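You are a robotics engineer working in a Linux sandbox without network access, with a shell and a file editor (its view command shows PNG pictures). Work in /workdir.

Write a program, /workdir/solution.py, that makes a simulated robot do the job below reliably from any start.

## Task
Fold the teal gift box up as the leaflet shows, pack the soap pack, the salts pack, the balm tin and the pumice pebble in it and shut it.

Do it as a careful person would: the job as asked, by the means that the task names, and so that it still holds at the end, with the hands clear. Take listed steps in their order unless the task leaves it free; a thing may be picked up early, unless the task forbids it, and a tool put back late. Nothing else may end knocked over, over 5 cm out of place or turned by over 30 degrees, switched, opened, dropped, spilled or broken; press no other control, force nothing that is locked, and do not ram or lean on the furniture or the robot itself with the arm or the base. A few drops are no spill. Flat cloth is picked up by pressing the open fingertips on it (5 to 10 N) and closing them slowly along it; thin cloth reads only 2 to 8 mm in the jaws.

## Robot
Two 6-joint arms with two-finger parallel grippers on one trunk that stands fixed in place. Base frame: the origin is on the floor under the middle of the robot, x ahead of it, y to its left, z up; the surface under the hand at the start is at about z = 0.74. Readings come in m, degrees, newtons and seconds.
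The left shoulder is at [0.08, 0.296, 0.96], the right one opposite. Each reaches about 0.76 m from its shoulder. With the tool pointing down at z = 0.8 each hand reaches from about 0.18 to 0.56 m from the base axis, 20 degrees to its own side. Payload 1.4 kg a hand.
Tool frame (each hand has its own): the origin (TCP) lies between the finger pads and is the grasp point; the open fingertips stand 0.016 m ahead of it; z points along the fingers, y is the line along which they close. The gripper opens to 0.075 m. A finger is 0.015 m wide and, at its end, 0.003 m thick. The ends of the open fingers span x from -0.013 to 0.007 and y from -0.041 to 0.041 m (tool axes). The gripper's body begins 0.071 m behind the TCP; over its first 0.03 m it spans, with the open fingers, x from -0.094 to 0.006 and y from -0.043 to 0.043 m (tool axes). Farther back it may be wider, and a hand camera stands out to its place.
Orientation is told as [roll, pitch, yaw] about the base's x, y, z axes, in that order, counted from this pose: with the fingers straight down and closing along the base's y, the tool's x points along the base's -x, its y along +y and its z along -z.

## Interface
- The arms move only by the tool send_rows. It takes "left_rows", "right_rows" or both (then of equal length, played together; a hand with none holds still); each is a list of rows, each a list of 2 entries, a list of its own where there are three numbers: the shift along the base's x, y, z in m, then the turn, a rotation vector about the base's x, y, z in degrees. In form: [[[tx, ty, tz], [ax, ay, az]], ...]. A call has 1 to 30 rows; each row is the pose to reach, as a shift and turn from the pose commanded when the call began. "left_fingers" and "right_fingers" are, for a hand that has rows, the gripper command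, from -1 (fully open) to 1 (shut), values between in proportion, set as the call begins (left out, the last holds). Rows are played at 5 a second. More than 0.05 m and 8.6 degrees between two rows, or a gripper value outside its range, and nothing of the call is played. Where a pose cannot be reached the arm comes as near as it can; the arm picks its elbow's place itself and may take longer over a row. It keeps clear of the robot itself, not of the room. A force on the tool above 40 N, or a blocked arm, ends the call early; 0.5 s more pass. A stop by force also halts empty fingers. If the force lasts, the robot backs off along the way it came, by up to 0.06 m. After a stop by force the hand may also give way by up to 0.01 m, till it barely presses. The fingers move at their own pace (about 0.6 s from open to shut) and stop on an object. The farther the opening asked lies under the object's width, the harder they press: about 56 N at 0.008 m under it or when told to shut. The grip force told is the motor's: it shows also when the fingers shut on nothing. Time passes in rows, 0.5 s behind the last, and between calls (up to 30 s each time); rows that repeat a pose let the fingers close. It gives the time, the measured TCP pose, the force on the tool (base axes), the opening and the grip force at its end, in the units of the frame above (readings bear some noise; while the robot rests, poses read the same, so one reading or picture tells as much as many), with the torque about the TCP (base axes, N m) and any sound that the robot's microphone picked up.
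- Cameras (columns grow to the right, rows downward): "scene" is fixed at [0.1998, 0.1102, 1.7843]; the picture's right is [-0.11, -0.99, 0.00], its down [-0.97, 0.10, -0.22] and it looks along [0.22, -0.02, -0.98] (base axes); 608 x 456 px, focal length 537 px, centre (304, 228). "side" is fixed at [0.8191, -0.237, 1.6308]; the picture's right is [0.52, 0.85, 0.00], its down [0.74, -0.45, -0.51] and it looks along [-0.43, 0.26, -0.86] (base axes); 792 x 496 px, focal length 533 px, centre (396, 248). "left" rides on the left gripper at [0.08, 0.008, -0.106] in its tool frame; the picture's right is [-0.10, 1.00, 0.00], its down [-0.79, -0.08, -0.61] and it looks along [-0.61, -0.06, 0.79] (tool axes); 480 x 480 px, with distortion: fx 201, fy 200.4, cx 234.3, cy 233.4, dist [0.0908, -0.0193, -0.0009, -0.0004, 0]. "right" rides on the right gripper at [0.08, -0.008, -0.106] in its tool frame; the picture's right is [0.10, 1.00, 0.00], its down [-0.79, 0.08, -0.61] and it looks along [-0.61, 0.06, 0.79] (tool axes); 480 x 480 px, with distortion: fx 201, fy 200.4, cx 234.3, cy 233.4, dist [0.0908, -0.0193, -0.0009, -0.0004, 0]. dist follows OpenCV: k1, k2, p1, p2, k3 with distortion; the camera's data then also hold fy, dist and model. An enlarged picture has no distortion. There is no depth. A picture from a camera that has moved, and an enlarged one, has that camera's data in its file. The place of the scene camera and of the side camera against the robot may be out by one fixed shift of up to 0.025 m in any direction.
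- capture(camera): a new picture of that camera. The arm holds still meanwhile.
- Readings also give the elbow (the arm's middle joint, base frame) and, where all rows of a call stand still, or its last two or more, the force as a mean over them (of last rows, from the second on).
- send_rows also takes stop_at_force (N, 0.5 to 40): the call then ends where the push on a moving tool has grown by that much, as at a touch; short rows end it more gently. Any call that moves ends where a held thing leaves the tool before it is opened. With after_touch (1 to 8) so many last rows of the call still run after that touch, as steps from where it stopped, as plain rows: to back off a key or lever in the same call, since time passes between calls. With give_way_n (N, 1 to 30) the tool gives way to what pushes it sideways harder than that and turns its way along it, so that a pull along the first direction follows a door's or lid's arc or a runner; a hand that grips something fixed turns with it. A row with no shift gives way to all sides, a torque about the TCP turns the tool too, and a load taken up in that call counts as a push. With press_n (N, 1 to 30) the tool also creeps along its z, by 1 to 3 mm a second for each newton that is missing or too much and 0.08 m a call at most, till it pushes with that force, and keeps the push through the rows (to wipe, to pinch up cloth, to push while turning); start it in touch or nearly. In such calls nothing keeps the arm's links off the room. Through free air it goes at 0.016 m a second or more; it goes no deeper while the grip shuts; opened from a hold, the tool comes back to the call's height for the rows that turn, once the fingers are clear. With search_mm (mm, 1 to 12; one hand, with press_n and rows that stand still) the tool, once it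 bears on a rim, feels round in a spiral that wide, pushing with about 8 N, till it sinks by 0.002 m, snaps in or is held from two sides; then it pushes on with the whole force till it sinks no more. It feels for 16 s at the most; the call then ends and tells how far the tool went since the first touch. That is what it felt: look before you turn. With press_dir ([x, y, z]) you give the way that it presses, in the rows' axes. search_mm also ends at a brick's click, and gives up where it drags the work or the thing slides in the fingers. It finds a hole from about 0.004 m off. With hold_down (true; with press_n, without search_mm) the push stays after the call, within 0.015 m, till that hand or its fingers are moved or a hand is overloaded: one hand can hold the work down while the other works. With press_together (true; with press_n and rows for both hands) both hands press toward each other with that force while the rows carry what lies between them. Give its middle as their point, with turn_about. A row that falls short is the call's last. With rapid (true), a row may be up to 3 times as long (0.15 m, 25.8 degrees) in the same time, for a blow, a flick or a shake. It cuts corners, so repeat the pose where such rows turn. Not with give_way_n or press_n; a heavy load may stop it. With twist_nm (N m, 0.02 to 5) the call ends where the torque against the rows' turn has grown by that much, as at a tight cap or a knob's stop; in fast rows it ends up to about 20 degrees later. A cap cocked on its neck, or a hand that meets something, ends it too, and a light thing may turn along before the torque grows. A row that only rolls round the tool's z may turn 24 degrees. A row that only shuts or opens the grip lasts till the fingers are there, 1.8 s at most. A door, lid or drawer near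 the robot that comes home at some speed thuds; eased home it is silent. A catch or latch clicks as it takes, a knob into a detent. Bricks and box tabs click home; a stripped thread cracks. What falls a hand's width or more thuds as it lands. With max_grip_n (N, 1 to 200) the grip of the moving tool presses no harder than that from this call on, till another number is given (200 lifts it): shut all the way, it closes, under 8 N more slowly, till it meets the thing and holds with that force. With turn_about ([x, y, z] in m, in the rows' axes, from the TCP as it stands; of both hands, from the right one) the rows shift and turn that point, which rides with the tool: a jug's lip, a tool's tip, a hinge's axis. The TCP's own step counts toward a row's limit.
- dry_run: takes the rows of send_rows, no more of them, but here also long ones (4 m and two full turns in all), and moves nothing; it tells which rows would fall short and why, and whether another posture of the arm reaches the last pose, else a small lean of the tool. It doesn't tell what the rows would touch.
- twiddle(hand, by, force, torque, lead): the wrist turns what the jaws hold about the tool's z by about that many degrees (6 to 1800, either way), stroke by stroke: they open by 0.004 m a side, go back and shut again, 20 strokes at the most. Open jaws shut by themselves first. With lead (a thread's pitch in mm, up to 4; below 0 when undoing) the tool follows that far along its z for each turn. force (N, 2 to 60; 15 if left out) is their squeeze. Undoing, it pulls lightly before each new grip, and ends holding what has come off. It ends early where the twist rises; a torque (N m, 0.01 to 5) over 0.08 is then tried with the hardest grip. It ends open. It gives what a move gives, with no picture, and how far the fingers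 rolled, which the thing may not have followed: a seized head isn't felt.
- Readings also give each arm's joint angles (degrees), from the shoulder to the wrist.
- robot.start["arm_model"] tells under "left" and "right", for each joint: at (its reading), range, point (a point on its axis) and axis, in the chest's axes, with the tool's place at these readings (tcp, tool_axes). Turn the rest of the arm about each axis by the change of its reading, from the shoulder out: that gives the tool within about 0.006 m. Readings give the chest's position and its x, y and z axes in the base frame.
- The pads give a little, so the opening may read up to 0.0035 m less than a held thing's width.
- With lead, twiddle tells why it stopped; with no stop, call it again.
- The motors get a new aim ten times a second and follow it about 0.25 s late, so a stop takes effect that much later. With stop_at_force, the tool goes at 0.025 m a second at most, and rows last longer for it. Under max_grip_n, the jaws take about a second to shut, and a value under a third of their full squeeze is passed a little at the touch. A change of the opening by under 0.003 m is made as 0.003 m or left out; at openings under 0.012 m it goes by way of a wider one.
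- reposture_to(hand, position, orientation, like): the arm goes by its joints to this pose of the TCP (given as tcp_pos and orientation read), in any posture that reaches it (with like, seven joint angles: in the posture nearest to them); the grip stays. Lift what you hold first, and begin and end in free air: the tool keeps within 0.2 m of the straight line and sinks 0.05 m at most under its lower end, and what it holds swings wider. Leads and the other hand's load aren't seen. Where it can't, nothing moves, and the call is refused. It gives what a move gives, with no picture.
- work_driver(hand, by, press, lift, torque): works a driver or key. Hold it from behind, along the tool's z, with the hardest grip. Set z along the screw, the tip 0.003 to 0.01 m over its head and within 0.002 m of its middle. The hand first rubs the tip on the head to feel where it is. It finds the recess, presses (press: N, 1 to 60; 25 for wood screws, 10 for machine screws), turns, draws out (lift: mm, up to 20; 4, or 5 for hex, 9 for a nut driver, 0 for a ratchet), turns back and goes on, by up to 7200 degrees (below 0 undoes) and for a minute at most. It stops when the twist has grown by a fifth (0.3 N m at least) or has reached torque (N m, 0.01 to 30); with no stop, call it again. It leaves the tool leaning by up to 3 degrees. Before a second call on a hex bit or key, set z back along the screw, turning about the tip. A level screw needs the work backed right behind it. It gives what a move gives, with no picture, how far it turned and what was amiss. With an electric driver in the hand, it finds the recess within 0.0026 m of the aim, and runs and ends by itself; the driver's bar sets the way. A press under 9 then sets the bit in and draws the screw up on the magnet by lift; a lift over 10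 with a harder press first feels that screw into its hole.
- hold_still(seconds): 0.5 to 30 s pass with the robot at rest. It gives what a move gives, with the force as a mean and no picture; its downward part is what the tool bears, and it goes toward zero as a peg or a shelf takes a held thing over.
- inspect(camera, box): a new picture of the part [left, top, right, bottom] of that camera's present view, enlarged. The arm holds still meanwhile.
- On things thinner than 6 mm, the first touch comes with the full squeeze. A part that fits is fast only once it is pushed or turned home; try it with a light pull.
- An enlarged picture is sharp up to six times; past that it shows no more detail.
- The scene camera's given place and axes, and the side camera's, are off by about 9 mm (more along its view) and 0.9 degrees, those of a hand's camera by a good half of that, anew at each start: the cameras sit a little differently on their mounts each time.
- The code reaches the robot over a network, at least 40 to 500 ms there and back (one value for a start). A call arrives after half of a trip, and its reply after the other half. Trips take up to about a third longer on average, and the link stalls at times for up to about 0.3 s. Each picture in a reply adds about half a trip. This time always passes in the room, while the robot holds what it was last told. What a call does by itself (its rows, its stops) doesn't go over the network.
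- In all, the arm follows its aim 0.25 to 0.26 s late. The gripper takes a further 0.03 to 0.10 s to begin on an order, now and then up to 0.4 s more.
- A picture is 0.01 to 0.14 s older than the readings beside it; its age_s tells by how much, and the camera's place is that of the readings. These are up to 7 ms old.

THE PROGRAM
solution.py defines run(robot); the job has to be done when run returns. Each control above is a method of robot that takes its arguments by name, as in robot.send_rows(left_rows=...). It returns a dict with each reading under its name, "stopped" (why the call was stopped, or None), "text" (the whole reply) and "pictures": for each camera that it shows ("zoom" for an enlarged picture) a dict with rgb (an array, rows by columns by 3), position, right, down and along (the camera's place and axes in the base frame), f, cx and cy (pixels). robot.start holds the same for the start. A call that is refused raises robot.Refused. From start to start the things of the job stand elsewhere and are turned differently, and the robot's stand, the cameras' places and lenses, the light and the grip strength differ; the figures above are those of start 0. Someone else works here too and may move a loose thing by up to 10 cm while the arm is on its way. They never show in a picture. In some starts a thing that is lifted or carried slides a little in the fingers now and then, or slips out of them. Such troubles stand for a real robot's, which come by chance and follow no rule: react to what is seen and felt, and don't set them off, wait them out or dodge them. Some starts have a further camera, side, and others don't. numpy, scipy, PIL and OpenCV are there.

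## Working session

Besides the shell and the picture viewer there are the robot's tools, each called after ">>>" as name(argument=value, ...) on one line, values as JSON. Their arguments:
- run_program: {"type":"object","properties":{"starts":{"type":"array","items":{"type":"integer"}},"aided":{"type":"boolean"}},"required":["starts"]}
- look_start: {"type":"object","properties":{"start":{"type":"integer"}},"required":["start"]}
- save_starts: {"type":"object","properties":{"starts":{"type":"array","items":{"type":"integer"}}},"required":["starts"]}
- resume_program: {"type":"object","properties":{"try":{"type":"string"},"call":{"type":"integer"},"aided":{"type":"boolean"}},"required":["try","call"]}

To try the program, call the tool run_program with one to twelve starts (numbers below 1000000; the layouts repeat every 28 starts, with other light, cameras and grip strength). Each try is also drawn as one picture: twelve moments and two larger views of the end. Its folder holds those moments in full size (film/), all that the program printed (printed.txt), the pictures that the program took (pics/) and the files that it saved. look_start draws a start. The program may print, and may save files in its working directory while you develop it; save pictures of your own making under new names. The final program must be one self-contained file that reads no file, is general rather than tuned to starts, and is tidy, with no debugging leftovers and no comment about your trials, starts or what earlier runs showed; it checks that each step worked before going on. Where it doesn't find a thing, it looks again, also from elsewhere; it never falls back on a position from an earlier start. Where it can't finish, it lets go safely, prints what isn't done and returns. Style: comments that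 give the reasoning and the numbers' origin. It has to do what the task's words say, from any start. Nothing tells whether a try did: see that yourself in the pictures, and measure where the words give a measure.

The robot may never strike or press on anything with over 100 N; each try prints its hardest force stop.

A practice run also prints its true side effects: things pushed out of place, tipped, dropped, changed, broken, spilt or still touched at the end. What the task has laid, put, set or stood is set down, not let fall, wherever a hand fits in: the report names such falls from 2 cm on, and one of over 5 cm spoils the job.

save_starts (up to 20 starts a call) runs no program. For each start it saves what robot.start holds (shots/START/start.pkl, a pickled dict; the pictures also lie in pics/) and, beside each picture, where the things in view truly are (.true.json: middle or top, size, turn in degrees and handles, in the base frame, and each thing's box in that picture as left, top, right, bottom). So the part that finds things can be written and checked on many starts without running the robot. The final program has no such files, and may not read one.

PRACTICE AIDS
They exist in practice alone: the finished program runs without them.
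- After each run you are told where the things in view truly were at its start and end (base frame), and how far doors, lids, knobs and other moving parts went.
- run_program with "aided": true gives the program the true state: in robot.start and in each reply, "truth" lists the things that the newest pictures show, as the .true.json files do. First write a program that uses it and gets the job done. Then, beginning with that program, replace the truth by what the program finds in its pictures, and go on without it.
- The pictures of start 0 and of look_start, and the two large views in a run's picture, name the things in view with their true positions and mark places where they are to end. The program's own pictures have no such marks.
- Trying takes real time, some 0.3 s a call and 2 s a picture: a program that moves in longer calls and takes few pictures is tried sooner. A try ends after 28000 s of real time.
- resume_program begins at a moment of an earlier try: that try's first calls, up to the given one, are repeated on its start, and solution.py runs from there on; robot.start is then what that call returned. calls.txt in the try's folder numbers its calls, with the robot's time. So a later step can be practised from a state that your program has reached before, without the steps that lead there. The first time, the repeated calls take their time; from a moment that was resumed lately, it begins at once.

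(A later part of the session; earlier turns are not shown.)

```bash
cd /workdir && sed -n 420,760p src/p3.py
```

```text
                flap.dip = min(itertools.takewhile(free, (-10, -15, -20)), default=0)
            extras = flap.last - flap.dip - 1.4 * abs(flap.lean) + min(room, 15)
            stretch = max(55 - arm.solve(flap.straddle(0, flap.wide))[2], 0)  # a straight arm doesn't land truly
            plans.append((min(flap.last, 40) + 0.3 * extras - stretch, flap))
        return max(plans, key=lambda plan: plan[0], default=(0, None))

    def plan_fold(self, name, box, most):
        """The stance in which a hand that holds a flap by its faces can turn it farthest."""
        plans, obstacles = [], self.obstacles(box.pressed(), [name])
        for flap in self.stances(name, box, (0, 12, -12, 24, 36)):
            def free(rock):
                return self.room(flap.arm, flap.by_faces(90 + rock, rock / 5), CARD, obstacles) > 1

            if min(self.room(flap.arm, flap.straddle(0, OPEN, 0, 20, up), OPEN, obstacles) for up in (0, 55)) > 1:
                flap.last = max(itertools.takewhile(free, np.linspace(0, most - 90, 13)[[0, 4, 7, 9, 10, 11, 12]]), default=0)
                plans.append((90 + flap.last - 0.05 * abs(flap.lean), flap))
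        return max(plans, key=lambda plan: plan[0], default=(0, None))

    def bite(self, flap, press):
        """Pin the card beside a flap's crease with the inner tip, and close the outer pad on the flap's edge.

        A flat edge is only caught with the outer tip on the table. So the hand lands a little on that tip, and
        slowly rocks off it under a light squeeze, which draws it up to the edge just before it lifts.
        Gives the rock at which the hand then stands and the height at which it reads, or None if it has no hold.
        """
        arm = flap.arm
        first = flap.dip or min(flap.level + flap.angle / 2, -1.5)
        span = flap.length * cos(flap.angle - first)
        if not self.go(arm, *landing(flap.straddle(first, flap.wide, press, flap.INSIDE)), width=flap.wide):
            return None
        landed = flap.inner_tip()
        sunk = np.clip(landed[2] - CARD, -8, 4)
        tip(flap, "down")  #D
        rocks = np.full(6, first) if flap.dip or flap.angle > 17 else np.linspace(first, first + 6, 14)
        if not self.go(arm, *[flap.straddle(rock, span + 18, press, 18) for rock in rocks], width=span + 2, squeeze=5):
            return None
        slid = (flap.inner_tip() - landed) @ flap.out
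        tip(flap, "pinch %.1f slid %.0f" % (first, slid))  #D
        if not flap.dip and flap.angle < 4:  # a tip that stays put while the jaws close bears all the weight
            flap.level += np.interp(slid, (2, 5, 9, 13), (-1.2, 0, 0, 1.2))
        return (rocks[-1], sunk) if arm.width > span + 3 else None

    def stroke(self, flap, press):
        """Bend a flap up from the table: the hand rocks about its inner tip and takes the edge along by friction.

        The squeeze is the most that the inner tip's friction holds: if that tip slides, the edge is shaken off.
        Gives the angles at which the flap may now rest, by what the jaws felt.
        """
        arm, hold = flap.arm, self.bite(flap, press)
        low, high = flap.angle - 12, flap.angle + 9
        if hold:
            first, sunk = hold
            span = flap.length * cos(flap.angle - first)
            # Past 15 degrees the crease has given and the inner tip slides into it. Only an edge that lies well up
            # the pad stays on through that, so a flap that is still flat gets a short stroke first.
            short = flap.angle - flap.dip < 4 and flap.name != "inner wall"  # which has two creases to bend
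            swing = 22 if short else min(min(flap.last, 55) - first, 80 - flap.angle)
            self.go(arm, *[flap.straddle(first + rock, span + inside, press, inside, sunk)
                           for rock in [0, 0, *np.linspace(0, swing, 1 + int(swing / 4.5))]
                           for inside in [np.interp(rock, (15, 30), (15, 3))]], width=span - 12, squeeze=0.6 * press)
            tip(flap, "rock")  #D
            high = max(high + 3, 0.75 * swing * (arm.width > span - 9))
        if arm.load.any():  # unload before opening, or the hand would drop onto the table
            self.go(arm, pressing(arm.goal, 3))
        self.go(arm, raised(arm.goal, 0), width=flap.wide, wait=1)
        self.go(arm, raised(arm.goal, 20))
        return np.arange(max(low, 0), high + 1, 3)

    def hover(self, flap):
        self.approach(flap.arm, lambda: flap.straddle(0, flap.wide, 0, 12, max(35, flap.length * sin(flap.angle) + 12)))

    def pry(self, flap):
        """Stroke a flap till it stands steeply enough for the jaws, which would only jam a flatter one."""
        note("flap %s %s c%s f%s lean %d %d..%d" % (flap.name, flap.arm.name, flap.crease[:2], flap.facing[:2], flap.lean, flap.dip, flap.last))  #D
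        self.hover(flap)
        for attempt in range(12):
            if flap.angle >= flap.steep:
                return
            soft = flap.angle > 17  # a crease that has been bent well past its limit
            angles = self.stroke(flap, 12 if soft else (15 if flap.dip else 20) + 2 * (attempt % 3))
            if not self.look(flap.arm, 5, [shapes(flap.name, angles)]):
                self.hover(flap)
        raise GiveUp(f"the {flap.name} does not come up from the table")

    def start_flap(self, name):
        if self.box[name] < Flap.STEEP:
            flap = self.suit(lambda box: self.plan_flap(name, box), 51, name)
            self.park(self.motion.other(flap.arm))
            self.pry(flap)

    def seize(self, flap):
        """Get a flap upright between the pads. They close loosely at first, so that they can still slide up it."""
        arm = flap.arm
        for _ in range(3):
            self.pry(flap)
            inside = (OPEN - flap.length * cos(flap.angle)) / 2
            low = flap.straddle(0, OPEN, inside=inside, above=2, pace=0.2)
            self.sink(arm, raised(low, flap.length + 8), raised(low, 14), width=OPEN)
            self.go(arm, low)
            self.go(arm, flap.straddle(0, 14, inside=2, above=5, pace=0.15), width=14, wait=3)
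            tip(flap, "up")  #D
            if self.clamp(arm, flap.by_faces(90, pace=0.2)):
                tip(flap, "grasp")  #D
                return
            tip(flap, "NO grasp")  #D
            flap.steep = min(flap.angle + 4, 32)
            self.let_go(flap, range(0, int(flap.steep), 3))
        raise GiveUp(f"the {flap.name} slips out of the jaws")

    def let_go(self, flap, angles=range(36, 64, 3), *moved):
        self.go(flap.arm, raised(flap.arm.pose, 0), width=OPEN, wait=1)
        self.go(flap.arm, raised(flap.by_faces(90), 45))
        ears = [shapes(name, range(-40, 5, 4)) for name in CREASES if PANELS[name].parent == flap.name]
        there = self.look(flap.arm, 8, [*moved, shapes(flap.name, angles), *ears])
        note("free B%s" % berr())  #D
        return there

    def fold_flap(self, name, most, least):
        """Fold a flap well past upright, so that it springs back to about there."""
        self.start_flap(name)
        for _ in range(3):
            flap = self.suit(lambda box: self.plan_fold(name, box, most), most - 7, name)
            self.park(self.motion.other(flap.arm))
            self.seize(flap)
            # Past 135 degrees a side's ears meet the walls and must bend back, which takes some pressing.
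            self.go(flap.arm, *[flap.by_faces(angle, np.interp(angle, (130, 145), (2, 12)) if "side" in name else 8, 0.15)
                                for angle in np.linspace(90, 90 + flap.last, 10)], wait=2)
            if most > 130:
                self.dwell()
            tip(flap, "over")  #D
            self.go(flap.arm, *[flap.by_faces(angle) for angle in np.linspace(90 + flap.last, 90, 5)])
            self.let_go(flap, (90 + flap.last) * np.linspace(0.42, 0.62, 11))
            if flap.angle > least:
                return flap
        raise GiveUp(f"the {name} does not stay up")

    def flatten(self, name, least):
        """Fold a flap nearly flat, farther than a hand can turn it: the inner tip pins the card just beyond the
        flap's reach, and the outer tip closes over it. That tip stays far from the crease, where it needs less
        force than the inner one's friction holds."""
        for narrow in (15, 12, 12, 12):  # which folds it to about 158 and 165 degrees
            if self.box[name] < 54:
                self.fold_flap(name, 124, 54)
            flap = self.suit(lambda box: self.plan_flap(name, box), 48, name)
            arm, inside, top = flap.arm, flap.length + 2, min(flap.last, 40)
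            self.park(self.motion.other(arm))
            self.hover(flap)
            start = flap.straddle(6, OPEN, 20, inside)
            self.sink(arm, raised(start, 60), raised(start, 40), width=OPEN)
            self.go(arm, *landing(start))
            for width, rocks in ((56, (18, 24, 30)), (44, (top,)), (26, (top,)), (narrow, (top, 3 * narrow - 10))):
                self.go(arm, *[flap.straddle(rock, width, 20, inside) for rock in rocks], width=width, squeeze=20, wait=2)
            tip(flap, "flat")  #D
            self.dwell()
            self.go(arm, raised(arm.goal, 0), raised(arm.goal, 65, 0.4))
            self.go(arm, arm.goal, width=OPEN)
            self.look(arm, 5, [shapes(name, range(30, 130, 3))])
            note("flattened B%s" % berr())  #D
            if flap.angle > least:
                return
        if flap.angle < least - 8:
            raise GiveUp(f"the {name} does not stay folded")

    # --------------------------------------------------------------------------------------------- ears

    def plan_hold(self, arm, box, work, spots, rocks):
        """Where to press on the box, clear of the poses in which the other hand will work: (room, spot, axes)."""
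        other = self.motion.other(arm)
        others = np.vstack([other.balls(q + other.wound(q, pose.load), 40) for pose in work for q in [other.solve(pose)]])
        others, obstacles, plans = others[others[:, 3] > 10], self.obstacles(box), []
        for spot, yaw, lean, rock in itertools.product(spots, range(0, 360, 30), (0, -12, 15, 28), rocks):
            axes = turn(EX * rock) @ turn(heading(yaw + 90) * lean) @ tool_axes(-EZ, heading(yaw))
            pose = box.pose(vec(*spot, CARD + 1), axes)
            room = min(self.room(arm, pressing(pose, 12), 0, obstacles, others), 25)
            if room > 0:
                room = min(room, arm.comfort([raised(pose, 60)]))
            plans.append((room - 0.05 * abs(lean), vec(*spot, CARD + 1), axes))
        return max(plans, key=lambda plan: plan[0])

    def hold(self, arm, work, spots, rocks=(0,), press=12):
        """Pin the box to the table with a hand's closed fingertips."""
        room, spot, axes = self.plan_hold(arm, self.box, work, spots, rocks)
        note("hold %s %s z%s x%s %.0f" % (arm.name, spot[:2], axes[:, 2], axes[:, 0], room), room < 5 or VERBOSE)  #D
        self.pin(arm, lambda: self.box.pose(spot, axes), press)

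    def ear_pose(self, box, name, angle, facing, lean, upright=True):
        """An ear between the pads, from above, with its side so far short of upright that it clears the floor."""
        panel = PANELS[name]
        up = PANELS[panel.parent].out
        held = box.copy({panel.parent: 88 if "far" in name else 85, name: angle})
        grip = panel.crease + up * 6 + panel.out * (37 + 7 * facing)  # the pads must not reach over the hinge
        pose = held.on(name, grip, turn(EZ * lean) @ tool_axes(-up, panel.out * facing))
        return pose if upright else pose._replace(p=box.on(name, grip, DOWN).p)

    def plan_ear(self, name, box, most):
        """The arm and grip with which the wrist can roll an ear farthest."""
        plans, obstacles = [], self.obstacles(box, [name]) - [0, 0, 0, 8]  # the fingers may brush the side
        nearer = self.left if "front" in name else self.right
        for arm, facing, lean in itertools.product(self.arms, (1, -1), (0, 15, -15, 30, -30)):
            def free(angle, above=0):
                pose = self.ear_pose(box, name, angle, facing, lean, not above)
                return self.room(arm, raised(pose, above), CARD, obstacles) > 1 and arm.solve(pose)[2] > 38

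            top = max(itertools.takewhile(free, np.linspace(box[name], most, 16) if free(box[name], 35) else []), default=0)
            plans.append((top + 3 * (arm is nearer) - abs(lean) / 3, (top, arm, facing, lean)))
        return max(plans, key=lambda plan: plan[0])

    def turn_ear(self, name, most):
        """Fold an ear in and over to the given angle, from which it springs back to a little over half of it."""
        reached, side = 0, PANELS[name].parent
        for _ in range(5):
            top, arm, *grip = self.suit(lambda box: self.plan_ear(name, box, most), min(reached + 90, most - 9), name)
            helper, first = self.motion.other(arm), self.box[name]
            note("ear %s %s %s top %.0f" % (name, arm.name, grip, top))  #D
            G["top"] = top  #D

            def poses(*ends):
                return [self.ear_pose(self.box, name, angle, *grip) for angle in np.linspace(*ends, 2 + int(np.ptp(ends) / 11))]

            def over(height, pace=0.7):
                return raised(self.ear_pose(self.box, name, self.box[name], *grip, False), height, pace)

            stiff = first < 15  # till its crease has given, the ear would turn the whole box along
            if stiff:
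                spots = itertools.product((-60, 0, 60), (115, 170) if helper is self.left else (-220, -275))
                self.hold(helper, poses(first, 40)[::2], spots)
            else:
                self.park(helper)
            self.approach(arm, lambda: over(35), 44)
            self.sink(arm, over(30), over(5))
            gripped = self.clamp(arm, poses(self.box[name], top)[0])
            where(arm, "grip")  #D
            if stiff and gripped:
                first = 40
                self.go(arm, *poses(self.box[name], first))
                self.park(helper)
            if gripped:
                self.go(arm, *poses(first, top), wait=2)
                if top > most - 14:
                    self.dwell()
                where(arm, "over")  #D
                self.go(arm, *poses(top, 0.6 * top + 5))
            self.go(arm, raised(arm.pose, 0), width=30, wait=1)
            self.go(arm, raised(arm.goal, 45))
            angles = top * np.linspace(0.35, 0.63, 12) if gripped else range(-32, 100, 4)
            self.look(arm, 8, [shapes(name, angles), shapes(side, range(74, 96, 3))])
            note("ear B%s" % berr())  #D
            if self.box[name] > 0.55 * top - 12:
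                reached = top
            if reached > most - 14:
                return
        raise GiveUp(f"the {name} does not stay folded in")

    # -------------------------------------------------------------------------------------------- front

    def pin(self, arm, aim, press):
        """Pin the box to the table with a hand's closed fingertips."""
        self.park(self.motion.other(arm))
        self.approach(arm, lambda: raised(aim(), 50), 0)
        arm.pin = pressing(aim(), press)
        self.go(arm, *landing(arm.pin))

    def plan_roll(self, box):
        front = Front(box)
        left = [front.lifted(0), front.lifted(60, 3), front.thumb(175, 60, OPEN, -45), front.thumb(93, 15, 10),
                front.ridge(84, 50, 30)]
        right = [front.brace(-20, -20, CARD, 0), front.brace(32, 62, CARD)]
        return min(self.left.comfort(left), self.right.comfort(right)), front

    def lift_front(self, front):
        """Break the front wall's crease by pulling on the inner wall, so that a fingertip gets under the wall."""
        arm = front.flap.arm = self.left
        self.seize(front.flap)
        self.go(arm, *[front.lifted(angle, 4 if angle < 20 else 2) for angle in np.linspace(0, 54, 7)], wait=5)
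        where(arm, "front up")  #D
        self.go(arm, front.lifted(44), front.lifted(30))
        self.go(arm, raised(arm.pose, 0), width=OPEN, wait=1)
        self.go(arm, arm.goal._replace(p=arm.goal.p - 45 * arm.goal.R[:, 2]),
                self.box.pose(vec(0, 135, 105), front.flap.axes(-20)), front.thumb(175, 60, OPEN, -45))
        rests = itertools.product(range(0, 50, 5), range(55, 100, 7))
        return self.look(arm, 5, [[{"front wall": a, "inner wall": b} for a, b in rests]])

    def gather_front(self, front):
        """The outer fingertip pushes the front wall upright. The inner one then hangs over the inner wall, and
        folds it down over the ears as the jaws close and the hand rocks upright, till all three are pinched."""
        arm, thumb = self.left, front.thumb
        self.approach(arm, lambda: thumb(175, 60, OPEN, -45))
        where(arm, "rest")  #D
        self.go(arm, *[thumb(y, z, OPEN, -45, push)
                       for y, z, push in ((175, 10, 0), (135, 10, 0), (118, 24, 3), (107, 31, 5), (90, 33, 6))], wait=1)
        self.go(arm, thumb(90, 33, 50, -45, 6), width=50, wait=1)
        self.go(arm, thumb(90, 33, 30, -42, 6, 2), width=30, wait=1)
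        where(arm, "B2")  #D
        self.go(arm, thumb(90, 33, 30, -20, 5, 5), thumb(90, 31, 30, 0, 4, 6), thumb(90, 22, 30, 0, 3, 8), wait=1)
        self.go(arm, thumb(90, 15, 17, 0, 1, 7), width=17, wait=2)
        self.go(arm, thumb(88, 15, 10, 0, 0, 6), width=0, squeeze=50, wait=5)
        where(arm, "D")  #D
        return 2 * CARD < arm.width < 4 * CARD

    def latch_front(self, front):
        """The pinched roll leans inward, with its tabs above the slots. The right hand takes over, one tip against
        the inner wall and the other pinning the floor, and the left one presses the ridge down."""
        arm, helper = self.left, self.right
        arm.pin = pressing(arm.pose, 8)
        self.go(arm, arm.pin)
        wall = self.box.from_base(arm.pose.p)[1]
        self.release(helper)
        self.go(helper, raised(helper.goal, 20))
        self.go(helper, front.brace(32, wall - 50, 14), front.brace(32, wall - 22, 10, push=2), width=front.BRACE, wait=2)
        foot = self.box.from_base(helper.pose.p - helper.pose.R[:, 1] * front.BRACE / 2)[1]
        helper.pin = front.brace(32, foot, CARD, push=3, press=14)
        self.go(helper, front.brace(32, foot, -3, push=2.5), front.brace(32, foot, CARD, push=3, press=7), helper.pin, wait=1)
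        where(helper, "stop")  #D
        wall = self.box.from_base(arm.pose.p)[1]
        self.release(arm)
        self.go(arm, raised(arm.goal, 60, 0.4), front.ridge(wall, 78))
        self.go(arm, front.ridge(wall - 2, 72), width=0, wait=3)
        self.go(arm, *landing(front.ridge(wall - 2, 54, 8)))
        for press in (15, 22, 27, 32, 37):  # the tabs click at about 20 N, and are fully home at 35
            on = self.go(arm, front.ridge(wall - 3, 51, press), wait=2)
            where(arm, "press %d" % press)  #D
            if not on or arm.pose.p[2] < TABLE + 25:
                break
        self.go(arm, front.ridge(wall - 3, 53, 8))
        self.release(helper)
        self.go(helper, front.brace(32, foot - 50, 25))
        self.release(arm)
        self.go(arm, raised(arm.goal, 30))

    def roll_front(self):
        """Raise the front wall, and roll the inner wall over the ears till its tabs click into the floor's slots."""
        creases = "front wall", "wall top", "inner wall"
        for attempt in range(6):
            front, clicks = self.suit(self.plan_roll, 5, "front wall"), self.motion.clicks
            self.pin(self.right, lambda: front.brace(-20, -20, CARD, 0), 22)
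            if self.box["front wall"] < 20 and not (self.lift_front(front) and self.box["front wall"] >= 20):
                continue
            if self.gather_front(front):
                self.latch_front(front)
            else:
                self.release(self.left)
```

```bash
cd /workdir && sed -n 760,1080p src/p3.py
```

```text
                self.release(self.left)
                self.go(self.left, self.left.goal, width=OPEN, wait=1)
            self.stand_clear()
            rests = [(90, 90, 90), *itertools.product(range(30, 70, 6), (5, 35), range(60, 100, 8))]
            self.look(None, 10, [[dict(zip(creases, angles)) for angles in rests]])
            note("rolled B%s" % berr())  #D
            if self.box["front wall"] > 78 and (self.motion.clicks > clicks or attempt > 0):
                self.sight.fix([*creases, *(end + part for end in ("far", "near") for part in (" side", " front ear"))])
                return
        raise GiveUp("the inner wall's tabs do not go into their slots")

    # ---------------------------------------------------------------------------------------------- lid

    def lift_lid(self, top, rock):
        """Swing back wall and lid up as one by the lid flap, while the left hand pins the box, and lower them again:
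        the wall can't stay up before the lid is shut."""
        def way(box):
            return [flap.by_faces(90 + (rock - top) * part, box=box.copy({"back wall": top * part, "lid": 0}))
                    for part in np.linspace(0, 1, 12)]

        def plan(box):
            work = way(box)[::-5]
            return min(self.right.comfort(work), self.plan_hold(self.left, box, work, spots, rocks)[0]), work

        self.start_flap("lid flap")
        flap = Flap(self.box, "lid flap", self.right, 0, 1, 28)  # only a leaning wrist gets that high
        spots, rocks = list(itertools.product((-30, 0, 30), (-20, 0))), (0, -15, -30)
        self.hold(self.left, self.suit(plan, 2, "lid"), spots, rocks)
        self.seize(flap)
        self.go(self.right, *way(self.box), wait=5)
        where(self.right, "lifted"); snap((0, -100, 80), 500)  #D
        self.go(self.right, *way(self.box)[::-1], wait=2)
        self.let_go(flap, range(10, 64, 3), shapes("back wall", range(0, 40, 2)))
        self.release(self.left)

    def plan_shut(self, box):
        """The box must also stand clear of the things before they are packed, for they'd shift if it were carried."""
        lid = Lid(box)
        right = [lid.ramp(8), lid.ramp(60), lid.ramp(90), lid.touch(90, 28, 150), lid.touch(90, 90, 90, 8)]
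        left = [lid.wall(0), lid.wall(50), lid.horn(60, 8), lid.horn(30)]
        return min(self.right.comfort(right), self.left.comfort(left), self.berth(box) / 2 - 10), lid

    def raise_lid(self, lid):
        """While the left hand holds the box, the right one slips under the lid's end and lifts it past upright."""
        arm, helper = self.right, self.left
        self.park(arm)
        self.approach(helper, lambda: lid.wall(45), 36)
        self.sink(helper, lid.wall(35), lid.wall(5))
        self.go(helper, lid.wall(0), width=0, squeeze=30, wait=3)
        helper.pin = pressing(lid.wall(0), 5)
        where(helper, "pinched")  #D

        def under(y, above=0.0):
            gap = lid.point(self.box["back wall"], self.box["lid"], 174)[2] - TABLE
            return Pose(self.box.to_base(vec(0, y, np.clip(gap / 2, 6, 20) + above)), lid.ramp(0).R, pace=0.2)

        self.approach(arm, lambda: under(-345, 55), 0)
        self.sink(arm, under(-335, 35), under(-335, 10))
        self.go(arm, under(-328), under(-300), wait=1)
        where(arm, "under")  #D
        self.go(arm, *map(lid.ramp, range(13, 91, 7)))
        where(arm, "up")  #D
        self.go(arm, *[lid.touch(90, angle, 150) for angle in (7, 14, 21, 28, 28, 12)])
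        where(arm, "broken")  #D
        self.release(helper)
        self.go(helper, lid.wall(45))
        self.lay_horn(lid)
        self.go(arm, *[lid.touch(96, angle, 85) for angle in range(11, 60, 6)])

    def lay_horn(self, lid):
        """The left fingers press on the front wall, so that the box doesn't slide away under the right hand's push."""
        self.sink(self.left, raised(lid.horn(60), 40), raised(lid.horn(60), 18), width=0)
        self.left.pin = lid.horn(60, 8)
        self.go(self.left, *landing(self.left.pin), wait=1)
        where(self.left, "horn")  #D

    def straighten_back(self, lid):
        """Under a lid that has sprung open, the back wall is pushed upright first, or the wings would meet the ears."""
        def crease(wall, behind=0.0, above=-8.0):
            pose = lid.touch(wall, angle, 0)
            return pose._replace(p=pose.p + self.box.axes @ vec(0, -behind, above))

        angle = self.box["lid"]
        self.approach(self.left, lambda: raised(lid.horn(60), 50), 0)
        self.lay_horn(lid)
        self.approach(self.right, lambda: crease(self.box["back wall"], 45, 30), 0)
        self.go(self.right, crease(self.box["back wall"], 20), crease(100), lid.touch(100, angle, 15), lid.touch(98, angle + 5, 85))
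        where(self.right, "straight")  #D

    def tuck_flap(self, lid):
        """With the lid ajar, the left fingers lever its flap in past the front wall, and the right hand presses till
        the flap's edge slides down their back. If it doesn't, the lid is let up again, so as not to bend the flap."""
        arm, helper = self.right, self.left
        self.go(arm, lid.touch(96, 59, 85), lid.touch(96, 64, 85), wait=1)
        where(arm, "ajar")  #D
        self.go(helper, lid.horn(45, 7), lid.horn(30, 5))
        for rock, angle, press in ((22, 72, 2), (16, 78, 5), (13, 78, 8), (12, 78, 11), (11, 78, 15)):
            helper.pin = lid.horn(rock, 3)
            self.motion.move({arm: [lid.touch(94, angle, 85, press)], helper: [helper.pin]}, wait=2)
            where(arm, "flap %d" % press)  #D
            if arm.pose.p[2] < lid.point(90, 79, 85)[2]:
                helper.pin = None
                self.go(helper, lid.horn(25), raised(lid.horn(30, back=20), 3, 0.2), lid.horn(35, back=60))
                return True
        where(helper, "STUCK"); snap((0, 50, 50), 300)  #D
        self.go(arm, lid.touch(96, 64, 85), lid.touch(96, 53, 85))
        self.release(helper)
        self.go(helper, lid.horn(50))
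        self.lay_horn(lid)
        return False

    def shut(self):
        """Shut the lid. What keeps it down is its flap, which springs against the front wall's inside."""
        arm, lid = self.right, Lid(self.box)
        for _ in range(3):
            if self.box["back wall"] + self.box["lid"] < 70:
                self.raise_lid(lid)
            else:
                self.straighten_back(lid)
            if any(self.tuck_flap(lid) for _ in range(2)):
                self.go(arm, lid.touch(100, 82, 90, 6), wait=2)
                self.park(self.left)
                where(arm, "home")  #D
                self.dwell()
            self.stand_clear()
            self.dwell()
            where(arm, "end"); snap((0, 0, 50), 400); log(G["an"])  #D
            rests = [(90, 90), *itertools.product(range(5, 90, 7), range(0, 80, 7))]
            self.look(None, 10, [[{"back wall": a, "lid": b} for a, b in rests], shapes("lid flap", range(30, 100, 6))])
            note("looked %.2f" % self.sight.matched); log(self.box.numbers.round())  #D
            if self.box["back wall"] + self.box["lid"] > 172:
                return
        raise GiveUp("the lid does not stay shut")

    # ------------------------------------------------------------------------------------------ packing

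    def grip(self, place, yaw, lean):
        """A thing between the pads, with the fingertips 5 mm above what it lies on."""
        axes = turn(EZ * yaw) @ turn(EY * lean) @ tool_axes(-EZ, EX)
        return Pose(place + EZ * 12 + axes @ vec(4, 0, 7), axes)

    def opening(self, name, thing):
        """In the box, the jaws have less room."""
        return THINGS[name][1] + 15 if self.margin(name, thing) > -30 else OPEN

    def margin(self, name, thing):
        """By how much a thing keeps within its own quarter of the floor, and clear of the lid's wings and flap."""
        length, width = THINGS[name]
        yaw = 0 if length == width else thing.yaw - self.box.numbers[2]
        half = np.abs(turn(EZ * yaw)[:2, :2]) @ (length, width) / 2
        middle = self.box.from_base(thing.place)[:2] * np.sign(SPOTS[name])
        return min(*(middle - half + 1), *((89, 72) - middle - half))

    def plan_pack(self, name, thing, arms):
        """Which arm takes a thing across its width, and which way round it sets it down: (room, plan)."""
        plans, spot = [], self.box.to_base(vec(*SPOTS[name], CARD))
        obstacles, card = self.obstacles(self.box, [name]), self.obstacles(self.box, THINGS)
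        turns = range(0, 360, 30 if name == "balm tin" else 180)
        for arm, lean in itertools.product(arms, (0, 15, 30, 42)):
            def best(place, yaws, width, balls):
                rooms = [min(self.room(arm, self.grip(place, yaw, lean), width, balls) + 5,
                             arm.comfort([raised(self.grip(place, yaw, lean), 75)])) for yaw in yaws]
                return max(rooms), yaws[np.argmax(rooms)]

            here, take = best(thing.place, [thing.yaw + each for each in turns], self.opening(name, thing), obstacles)
            there, put = best(spot, [self.box.numbers[2] + each for each in (0, 180)], THINGS[name][1] + 10, card)
            merit = min(here, 8) + min(there, 3) - 0.1 * lean - 0.002 * norm(thing.place - arm.base)
            plans.append((merit, (arm, lean, take, put)))
        return max(plans, key=lambda plan: plan[0])

    def pick(self, name, thing):
        """Take a thing, after finding it again from above: it may have been moved. Gives the plan, or None."""
        arm, lean, yaw, put = self.plan_pack(name, thing, self.arms)[1]
        self.travel(arm, raised(self.grip(thing.place, yaw, lean), 85))
        view = self.sight.take(arm.name)
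        arm.trim()
        self.sight.update([view])
        near = [each for each in find_things(view, thing.place[:2], (110, 110), 1.5, thing.place[2] > TABLE).values()
                if norm(each.place - thing.place) < 22]
        keep([view], self); seen({name: near[0]} if near else {})  #D
        if not near:  # the scene camera's word will do, if it still sees the thing there
            self.travel(arm, self.rest_pose(arm))
            self.take_stock()
            near = [each for each in self.things.values() if norm(each.place - thing.place) < 6]
            if not near:
                return None
            self.travel(arm, raised(self.grip(thing.place, yaw, lean), 70))
        if name != "balm tin":
            yaw += (near[0].yaw - thing.yaw + 90) % 180 - 90
        pose = self.grip(near[0].place, yaw, lean)
        self.sink(arm, raised(pose, 55), raised(pose, 30), width=self.opening(name, thing))
        self.go(arm, raised(pose, 24, 0.1), raised(pose, 0, 0.2), wait=1)
        if arm.pose.p[2] < pose.p[2] + 10:  # else a finger stands on something
            self.go(arm, pose, width=0, squeeze=GENTLE, wait=6)
        where(arm, "took")  #D
        return arm, lean, put

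    def pack(self, name):
        """Move a thing to its spot in the box, as low as what lies between allows. False if it didn't get there."""
        def held():
            return arm.width > THING_HEIGHT - 6 and arm.squeeze > GENTLE / 3

        def spot(aside=0.0):
            return self.grip(self.box.to_base(vec(*SPOTS[name], CARD) * vec(1 + aside, 1, 1)), yaw, lean)

        plan = self.pick(name, self.things[name])
        if plan is None:
            return False
        arm, lean, yaw = plan
        obstacles, start, poses = self.obstacles(self.box, [name]), arm.goal, []
        for part in np.linspace(0, 1, 16):  # the wrist turns the way round that its joints can go
            axes = arm.chain(arm.solve(start) * (1 - part) + arm.solve(spot()) * part)[0].R
            place = start.p + (spot().p - start.p) * part
            near = obstacles[norm(obstacles[:, :2] - place[:2]) < 85]
            top = max((near[:, 2] + near[:, 3]).max(initial=0), TABLE)
            poses.append(Pose(vec(*place[:2], top + 18), self.grip(place, atan2(axes[1, 0], axes[0, 0]), lean).R))
        done = False
        if held() and self.go(arm, *poses, wait=1) and held() and self.look(None, 2):
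            where(arm, "brought")  #D
            for aside in (0, 0.2, 0.4):  # a thing that has slid in the jaws may come down on its neighbour
                self.sink(arm, raised(spot(aside), 52, 0.3), raised(spot(aside), 30))
                self.go(arm, raised(spot(aside), 24, 0.1), raised(spot(aside), -2, 0.12), wait=1)
                done = held() and arm.pose.p[2] < spot().p[2] + 14
                where(arm, "put")  #D
                if done or not held():
                    break
        if held() and not done:  # back to where it lay
            self.travel(arm, raised(start, 40), None)
            self.go(arm, raised(start, -2, 0.15), wait=1)
        self.go(arm, raised(arm.pose, 0), width=min(max(arm.width, THINGS[name][1]) + 10, OPEN), wait=2)
        self.go(arm, raised(arm.goal, 30, 0.3), raised(arm.goal, 60))
        return done

    def take_stock(self):
        """Find the things on the table, and those on the card: in the box, or fallen onto the lid."""
        self.survey()
        self.look(None, 2)
        view = self.sight.take("scene", self.box.outlines())
        strays, self.things = self.things, find_things(view, self.box.to_base(EY * -110)[:2], (190, 260), 1.5, True)
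        for name, thing in sorted(strays.items(), key=lambda item: item[0] in self.things):
            # One that has fallen on its back may look like another.
            names = [each for each in (name, *THINGS) if each not in self.things]
            self.things.update(dict.fromkeys(names[:1], thing))
        seen(self.things); note(" ".join("%s:%.0f" % (n[:2], self.margin(n, t)) for n, t in self.things.items()))  #D

    def look_around(self):
        """Look for the missing things with the hands' cameras, and failing that, under the lid."""
        known = len(self.things)
        for arm in self.arms:
            for x, y in ((270, 480), (420, 340), (400, 130)):
                self.travel(arm, Pose(vec(x, y * arm.side, 920), DOWN))
                for name, thing in find_things(self.sight.take(arm.name), arm.pose.p[:2], (220, 200), 2).items():
                    if all(norm(thing.place - other.place) > 35 for other in self.things.values()):
                        self.things.setdefault(name, thing)
            self.park(arm)
        note("looked around"); seen(self.things)  #D
        if len(self.things) == known and self.box.origin[1] < 130:
            self.carry(self.box.numbers[:3] + vec(0, 45, 0))
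            self.take_stock()

    def pack_all(self):
        """Set each thing down in the box, and again if it then lies in the way of another or of the lid."""
        tries, packed, carries = dict.fromkeys(THINGS, 0), set(), 0
        self.suit(self.plan_shut, 8, "lid")
        for _ in range(16):
            self.take_stock()
            packed -= {name for name, thing in self.things.items() if self.margin(name, thing) < -min(2 * tries[name], 8)}
            if len(packed) == len(THINGS):
                return
            if not set(self.things) - packed or len(self.things) < len(THINGS) and not any(tries.values()):
                self.look_around()
            if carries < 3 and self.plan_shut(self.box)[0] < (-6 if packed else 4):
                carries += 1
                self.suit(self.plan_shut, 8, "lid")
                continue

            def urgency(name):
                thing = self.things[name]
                return self.plan_pack(name, thing, self.arms)[0] + 30 * (thing.place[2] > TABLE) - 8 * tries[name]

            name = max(set(self.things) - packed, key=urgency, default=None)
            if name:
                note("pack %s %.0f" % (name, urgency(name)))  #D
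                tries[name] += 1
                if self.pack(name):
                    packed.add(name)
                    G.setdefault("packed", set()).add(name)  #D
        raise GiveUp("not packed: " + ", ".join(sorted(set(THINGS) - packed)))

    # ---------------------------------------------------------------------------------------- all of it

    def steps(self):
        """The leaflet's steps. Each crease is folded to the angle from which it springs back to where it is wanted:
        sides and ears to upright, the wings a little past it so that they clear the sides, and the lid flap short
        of it so that it grips."""
        ends = "far", "near"
        return [("find the blank and the things", lambda: (self.find_blank(), self.survey())),
                *[(f"fold the {end} side up", lambda end=end: self.fold_flap(end + " side", 150, 80)) for end in ends],
                ("turn the front ears in", lambda: [self.turn_ear(end + " front ear", 146) for end in ends]),
                ("turn the back ears in", lambda: [self.turn_ear(end + " back ear", 157) for end in ends]),
                ("crease the inner wall", lambda: self.fold_flap("inner wall", 150, 72)),
                ("roll the front wall into its slots", self.roll_front),
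                ("fold the back wall up", lambda: self.lift_lid(88, 0)),
                *[(f"fold the {end} wing", lambda end=end: self.flatten(end + " wing", 87)) for end in ends],
                ("fold the lid flap", lambda: self.fold_flap("lid flap", 120, 54)),
                ("pack the four things", self.pack_all),
                ("shut the lid", self.shut)]


def run(robot):
    job = Job(robot)
    steps = job.steps()
    try:
        while steps:
            steps[0][1]()
            del steps[0]
        print("The box is folded, packed and shut.")
    except (GiveUp, robot.Refused) as trouble:
        print(f"Stopped: {trouble}. Not done: {'; '.join(words for words, _ in steps)}.")
        with contextlib.suppress(GiveUp, robot.Refused):
            job.stand_clear()
```

```bash
cd /workdir && cat src/p1.py
```

```text
"""Fold the teal gift box, pack the four things in it and shut it.

Units are mm, degrees and newtons (torques in N m); they are changed only where the robot is spoken to.
The box frame lies on the table under the middle of the box's floor: X points to the side that is farther
from the robot, Y to the front wall, Z up.
"""
import contextlib
import itertools
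from collections import namedtuple

import cv2
import numpy as np
from scipy.optimize import least_squares
from scipy.spatial.transform import Rotation

TABLE = 740.0
CARD = 3.0  # thickness of the blank
OPEN = 75.0  # widest opening of the jaws
TIP = np.array([0, 0, 16.0])  # poses here are those of the fingertips, which stand this far ahead of the TCP
EX, EY, EZ = np.eye(3)
DOWN = np.diag([-1.0, 1, -1])  # tool axes at roll = pitch = yaw = 0


class GiveUp(Exception):
    """The job can't be carried on."""


# ---------------------------------------------------------------------------------------------- geometry

def vec(*values):
    return np.array(values, float)


def sin(angle):
    return np.sin(np.radians(angle))


def cos(angle):
    return np.cos(np.radians(angle))


def atan2(y, x):
    return np.degrees(np.arctan2(y, x))


def norm(v):
    return np.linalg.norm(v, axis=-1)


def unit(v):
    return v / (norm(v)[..., None] + 1e-12)


def cross(a, b):
    return a[..., [1, 2, 0]] * b[..., [2, 0, 1]] - a[..., [2, 0, 1]] * b[..., [1, 2, 0]]


def heading(angle):
    return vec(cos(angle), sin(angle), 0)


def turn(rotvec):
    return cv2.Rodrigues(np.radians(rotvec))[0]


def turn_of(matrix):
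    return Rotation.from_matrix(matrix).as_rotvec(degrees=True)


def tool_axes(z, x):
    """Orientation with the fingers along z and the camera's side towards x."""
    z = unit(z)
    x = unit(x - z * (z @ x))
    return np.column_stack([x, cross(z, x), z])


# A waypoint: fingertips, tool axes, force and torque to exert, and speed as a part of the longest row.
Pose = namedtuple("Pose", "p R load pace", defaults=(np.zeros(6), 0.7))


# -------------------------------------------------------------------------------------------------- arms

def ball_row(a, b, radii, count):
    return np.column_stack([np.linspace(a, b, count), np.linspace(*np.broadcast_to(radii, 2), count)])


def gap(a, b):
    """Least distance between two sets of balls (rows of x, y, z, radius)."""
    return (norm(a[:, None, :3] - b[None, :, :3]) - a[:, None, 3] - b[None, :, 3]).min()


# The hand as balls in tool axes, measured in pictures of it: motor, camera stalk, camera and slide rail.
PALM = np.vstack([ball_row([-44, 0, -190], [-44, 0, -115], 33, 4), ball_row([-20, 0, -140], [65, 0, -135], 8, 6),
                  [[86, 0, -133, 25]]] + [ball_row([x, -34, -92], [x, 34, -92], 13, 4) for x in (-6, -44, -82)])
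# A finger is a triangular plate with a flat pad at y = 0; its edge on the camera's side is straight.
FINGER = np.vstack([ball_row([2, 1, -3], [1, 4, -26], (3, 5), 5), ball_row([-4, 1, -3], [-19, 4, -26], (3, 5), 5),
                    ball_row([-1, 6, -34], [-8, 15, -70], (7, 15), 4),
                    ball_row([-22, 6, -34], [-42, 15, -70], (7, 15), 4), [[-75, 15, -77, 13]]])

HAND_ABOVE_TIPS = np.vstack([PALM, FINGER, FINGER])[:, 2] < -50


def hand_balls(pose, width):
    finger = FINGER + [0, width / 2, 0, 0]
    balls = np.vstack([PALM, finger, finger * [1, -1, 1, 1]])
    balls[:, :3] = balls[:, :3] @ pose.R.T + pose.p
    return balls


class Arm:
    """Kinematics and state of one arm. Joints: swing, shoulder, elbow, wrist pitch, wrist lean, roll."""

    # Sizes and ranges from robot.start["arm_model"]. The elbow is kept from stretching fully, where the
    # robot's own solver could flip it.
    UPPER, FORE, LINK, CRANK = 264.0, 252.3, 74.0, 13.76
    WRIST = vec(-44, 0, -182.3)
    LOW, HIGH = vec(-145, -87, 20, -87, -80, -117), vec(145, 117, 174, 87, 80, 117)
    # The joints act as springs (N m per radian) and stick within a band of their aim (degrees).
    STIFFNESS = vec(80, 80, 80, 10, 10, 10)
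    STICKING = vec(0.42, 1.5, 0.8, 1.0, 0.85, 0.8)
    DROOP = vec(0, 0.2, 0.1, 0, 0, 0)
    # The robot keeps these balls round palm and camera off its body; dry_run tells where it begins to refuse.
    GUARD = np.array([[-41.0, 0, -75, 85], [85, 0, -127, 32]])

    def __init__(self, name, reply):
        self.name = name
        self.side = 1 if name == "left" else -1
        self.mount = vec(*reply["chest position"]) * 1000 + vec(60, 300 * self.side, 0)
        # True joint angles less the read ones, and what the arm's flexing adds; both kept up by the hand camera.
        self.offset, self.shift = np.zeros(6), np.zeros(3)
        self.pin = None  # the pose in which this arm holds the box down, if it does
        self.read(reply)
        self.restart()

    def read(self, reply):
        axes = Rotation.from_euler("xyz", reply[self.name + "_orientation"], degrees=True).as_matrix() @ DOWN
        self.joints = self.solve(Pose(vec(*reply[self.name + "_tcp_pos"]) * 1000 + self.shift + axes @ TIP, axes))
        self.width, self.squeeze = reply[self.name + "_gripper_width"] * 1000, reply[self.name + "_gripper_force"]

    def restart(self):
        """Take the measured pose as the commanded one, as the robot does with both arms after a stop."""
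        self.command = self.aim = self.joints
        self.sense = np.zeros(6)
        self.load = np.zeros(6)
        self.doubt = 1.0

    def trim(self, part=None):
        """At rest in free air, what the arm misses its aim by is an error in the reckoned command: all of it after
        a stop or a slow descent, and else in part, as the joints stick unevenly."""
        if self.slack(self.aim) > 3 and self.aim[2] > 35:  # not where the robot may have fallen short of the command
            miss, self.doubt = (self.joints - self.aim) * (part or self.doubt), max(self.doubt / 2, 0.3)
            self.command, self.aim = self.command + miss, self.aim + miss

    @property
    def base(self):
        return self.mount + self.shift

    @property
    def pose(self):
        return self.chain(self.joints + self.offset)[0]

    @property
    def goal(self):
        return self.chain(self.aim + self.offset)[0]._replace(load=self.load)

    def chain(self, q):
        """The tool's pose, and each joint's axis with a point on it."""
        out, across = heading(q[0]), heading(q[0] + 90)
        points = [self.base, self.base + 20 * out]
        for length, pitch in ((self.UPPER, q[1]), (self.FORE, q[1] + q[2] - self.CRANK), (self.LINK, q[1:4].sum())):
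            along = out * sin(pitch) + EZ * cos(pitch)
            points.append(points[-1] + length * along)
        x = cross(across, along)
        z = along * cos(q[4]) + across * sin(q[4])
        axes = tool_axes(z, x * cos(q[5]) + cross(z, x) * sin(q[5]))
        pose = Pose(points[-1] - axes @ self.WRIST, axes)
        return pose, np.array([EZ, across, across, across, -x, z]), np.array(points + points[-1:])

    def solve(self, pose):
        """Joint angles for a pose; out of reach, the elbow's angle falls below its range."""
        wrist = pose.p + pose.R @ self.WRIST - self.base
        swing = atan2(wrist[1], wrist[0])
        out, z = heading(swing), pose.R[:, 2]
        pitch = atan2(z @ out, z[2]) % 360
        u = vec(wrist @ out - 20, wrist[2]) - self.LINK * vec(sin(pitch), cos(pitch))
        c = (u @ u - self.UPPER ** 2 - self.FORE ** 2) / (2 * self.UPPER * self.FORE)
        bend = np.degrees(np.arccos(np.clip(c, -1, cos(4))))
        shoulder = atan2(*u) - atan2(self.FORE * sin(bend), self.UPPER + self.FORE * cos(bend))
        x = out * cos(pitch) - EZ * sin(pitch)
        return vec(swing, shoulder, bend + self.CRANK, pitch - shoulder - bend - self.CRANK,
                   np.degrees(np.arcsin(z @ heading(swing + 90))), atan2(cross(x, pose.R[:, 0]) @ z, x @ pose.R[:, 0]))

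    def slack(self, q):
        return min((q - self.LOW).min(), (self.HIGH - q).min())

    def balls(self, q, width):
        """Upper arm (the first five), forearm, wrist and hand."""
        pose, axes, points = self.chain(q)
        fore, back = turn(axes[1] * self.CRANK) @ unit(points[3] - points[2]), axes[4]
        return np.vstack([ball_row(points[1], points[2], 42, 5), ball_row(points[3] - 245 * fore, points[3], 37, 7),
                          ball_row(points[3] + 30 * back, points[4] + 40 * back, 32, 3),
                          [[*(points[4] + 70 * back), 38]], hand_balls(pose, width)])

    def present_balls(self):
        return self.balls(self.joints + self.offset, self.width)

    def clearance(self, q, width, obstacles=None):
        """Room left to the crossbar that carries the arms, and to some balls."""
        balls, pose = self.balls(q, width), self.chain(q)[0]
        guarded = np.vstack([balls[5:], np.column_stack([self.GUARD[:, :3] @ pose.R.T + pose.p, self.GUARD[:, 3]])])
        outside = np.maximum(np.abs(guarded[:, :3] - self.shift - [0, 0, 855]) - [150, 420, 38], 0)
        room = (norm(outside) - guarded[:, 3]).min()
        return room if obstacles is None else min(room, gap(balls, obstacles) - 5)

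    def comfort(self, poses, width=OPEN, obstacles=None):
        """Degrees of joint travel or mm of room, whichever is less, to spare over some poses."""
        qs = [self.solve(pose) for pose in poses]
        spare = min(self.slack(q - self.offset) for q in qs)
        if spare < 0:
            return spare
        return min(spare, *(self.clearance(q - self.offset + self.wound(q, pose.load), width, obstacles) - 10
                            for q, pose in zip(qs, poses)))

    def wound(self, q, load):
        """How far the joints' springs must be wound up for the tool to exert a load."""
        pose, axes, points = self.chain(q)
        return np.degrees((cross(axes, pose.p - points) @ load[:3] / 1000 + axes @ load[3:]) / self.STIFFNESS)

    def order(self, q, load):
        """The joint command that brings the true joints to q and makes the tool exert the load there."""
        aim = q - self.offset
        self.sense = np.clip(self.sense + (aim - self.aim) / 0.2, -1, 1)  # friction turns over within 0.4 degrees
        self.aim, self.load = aim, load
        command = aim + self.STICKING * self.sense - self.DROOP + self.wound(q, load)
        return np.clip(command, self.LOW - [0, 0, 3, 0, 0, 0], self.HIGH)


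class Motion:
    """Turns waypoints into rows."""

    ROW_MM, ROW_DEGREES = 46.0, 8.2  # a little under the limits of send_rows
    ROW_NEWTONS = 10.0

    def __init__(self, robot):
        self.robot = robot
        self.left, self.right = self.arms = [Arm(name, robot.start) for name in ("left", "right")]
        self.clicks = 0  # heard so far

    def other(self, arm):
        return self.right if arm is self.left else self.left

    def rows_between(self, a, b):
        return max(norm(b.p - a.p) / self.ROW_MM, norm(turn_of(b.R @ a.R.T)) / self.ROW_DEGREES,
                   norm(b.load - a.load) / self.ROW_NEWTONS)

    def move(self, paths, **options):
        """Straight lines through each arm's waypoints, the arms in step. False if the call was cut short."""
        last = {arm: arm.goal for arm in paths}
        tracks = {arm: [] for arm in paths}
        for i in range(max(map(len, paths.values()))):
            goals = {arm: path[min(i, len(path) - 1)] for arm, path in paths.items()}
            count = int(max(self.rows_between(last[arm], b) / b.pace for arm, b in goals.items())) + 1
            for arm, b in goals.items():
                a = last[arm]
                swing = turn_of(b.R @ a.R.T)
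                for part in np.arange(1, count + 1) / count:
                    q = arm.solve(Pose(a.p + (b.p - a.p) * part, turn(swing * part) @ a.R))
                    tracks[arm].append((q, a.load + (b.load - a.load) * part))
            last = goals
        return self.play(tracks, **options)

    def play(self, tracks, width=None, squeeze=200, wait=0):
        """Run through lists of (true joint angles, load). The jaws start for the width as the call begins."""
        commands = {arm: [arm.command] for arm in tracks}
        for i in range(max(map(len, tracks.values())) + wait):
            orders = {arm: arm.order(*track[min(i, len(track) - 1)]) for arm, track in tracks.items()}
            count = 1 + int(max(self.rows_between(arm.chain(commands[arm][-1])[0], arm.chain(q)[0])
                                for arm, q in orders.items()))
            for arm, q in orders.items():
                commands[arm] += list(np.linspace(commands[arm][-1], q, count + 1)[1:])
        for first in range(1, max(map(len, commands.values())), 30):
            call = {}
            for arm, qs in commands.items():
                a = arm.chain(arm.command)[0]
                poses = [arm.chain(q)[0] for q in qs[first:first + 30]]
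                call[arm.name + "_rows"] = [[((b.p - a.p - (b.R - a.R) @ TIP) / 1000).tolist(),
                                             turn_of(b.R @ a.R.T).tolist()] for b in poses]
                if width is not None and first == 1:
                    call[arm.name + "_fingers"] = float(np.clip(1 - 2 * width / OPEN, -1, 1))
                    call["max_grip_n"] = squeeze
            reply = self.robot.send_rows(**call)
            self.clicks += reply["text"].count("click")
            cut = False
            for arm in self.arms:
                arm.read(reply)
                if arm in tracks:
                    arm.command = commands[arm][first:first + 30][-1]
                if reply["stopped"] or arm.name + " hand out of reach" in reply["text"]:
                    arm.restart()
                    cut = True
            if cut:
                return False
        track_log(tracks)  #D
        return True
```

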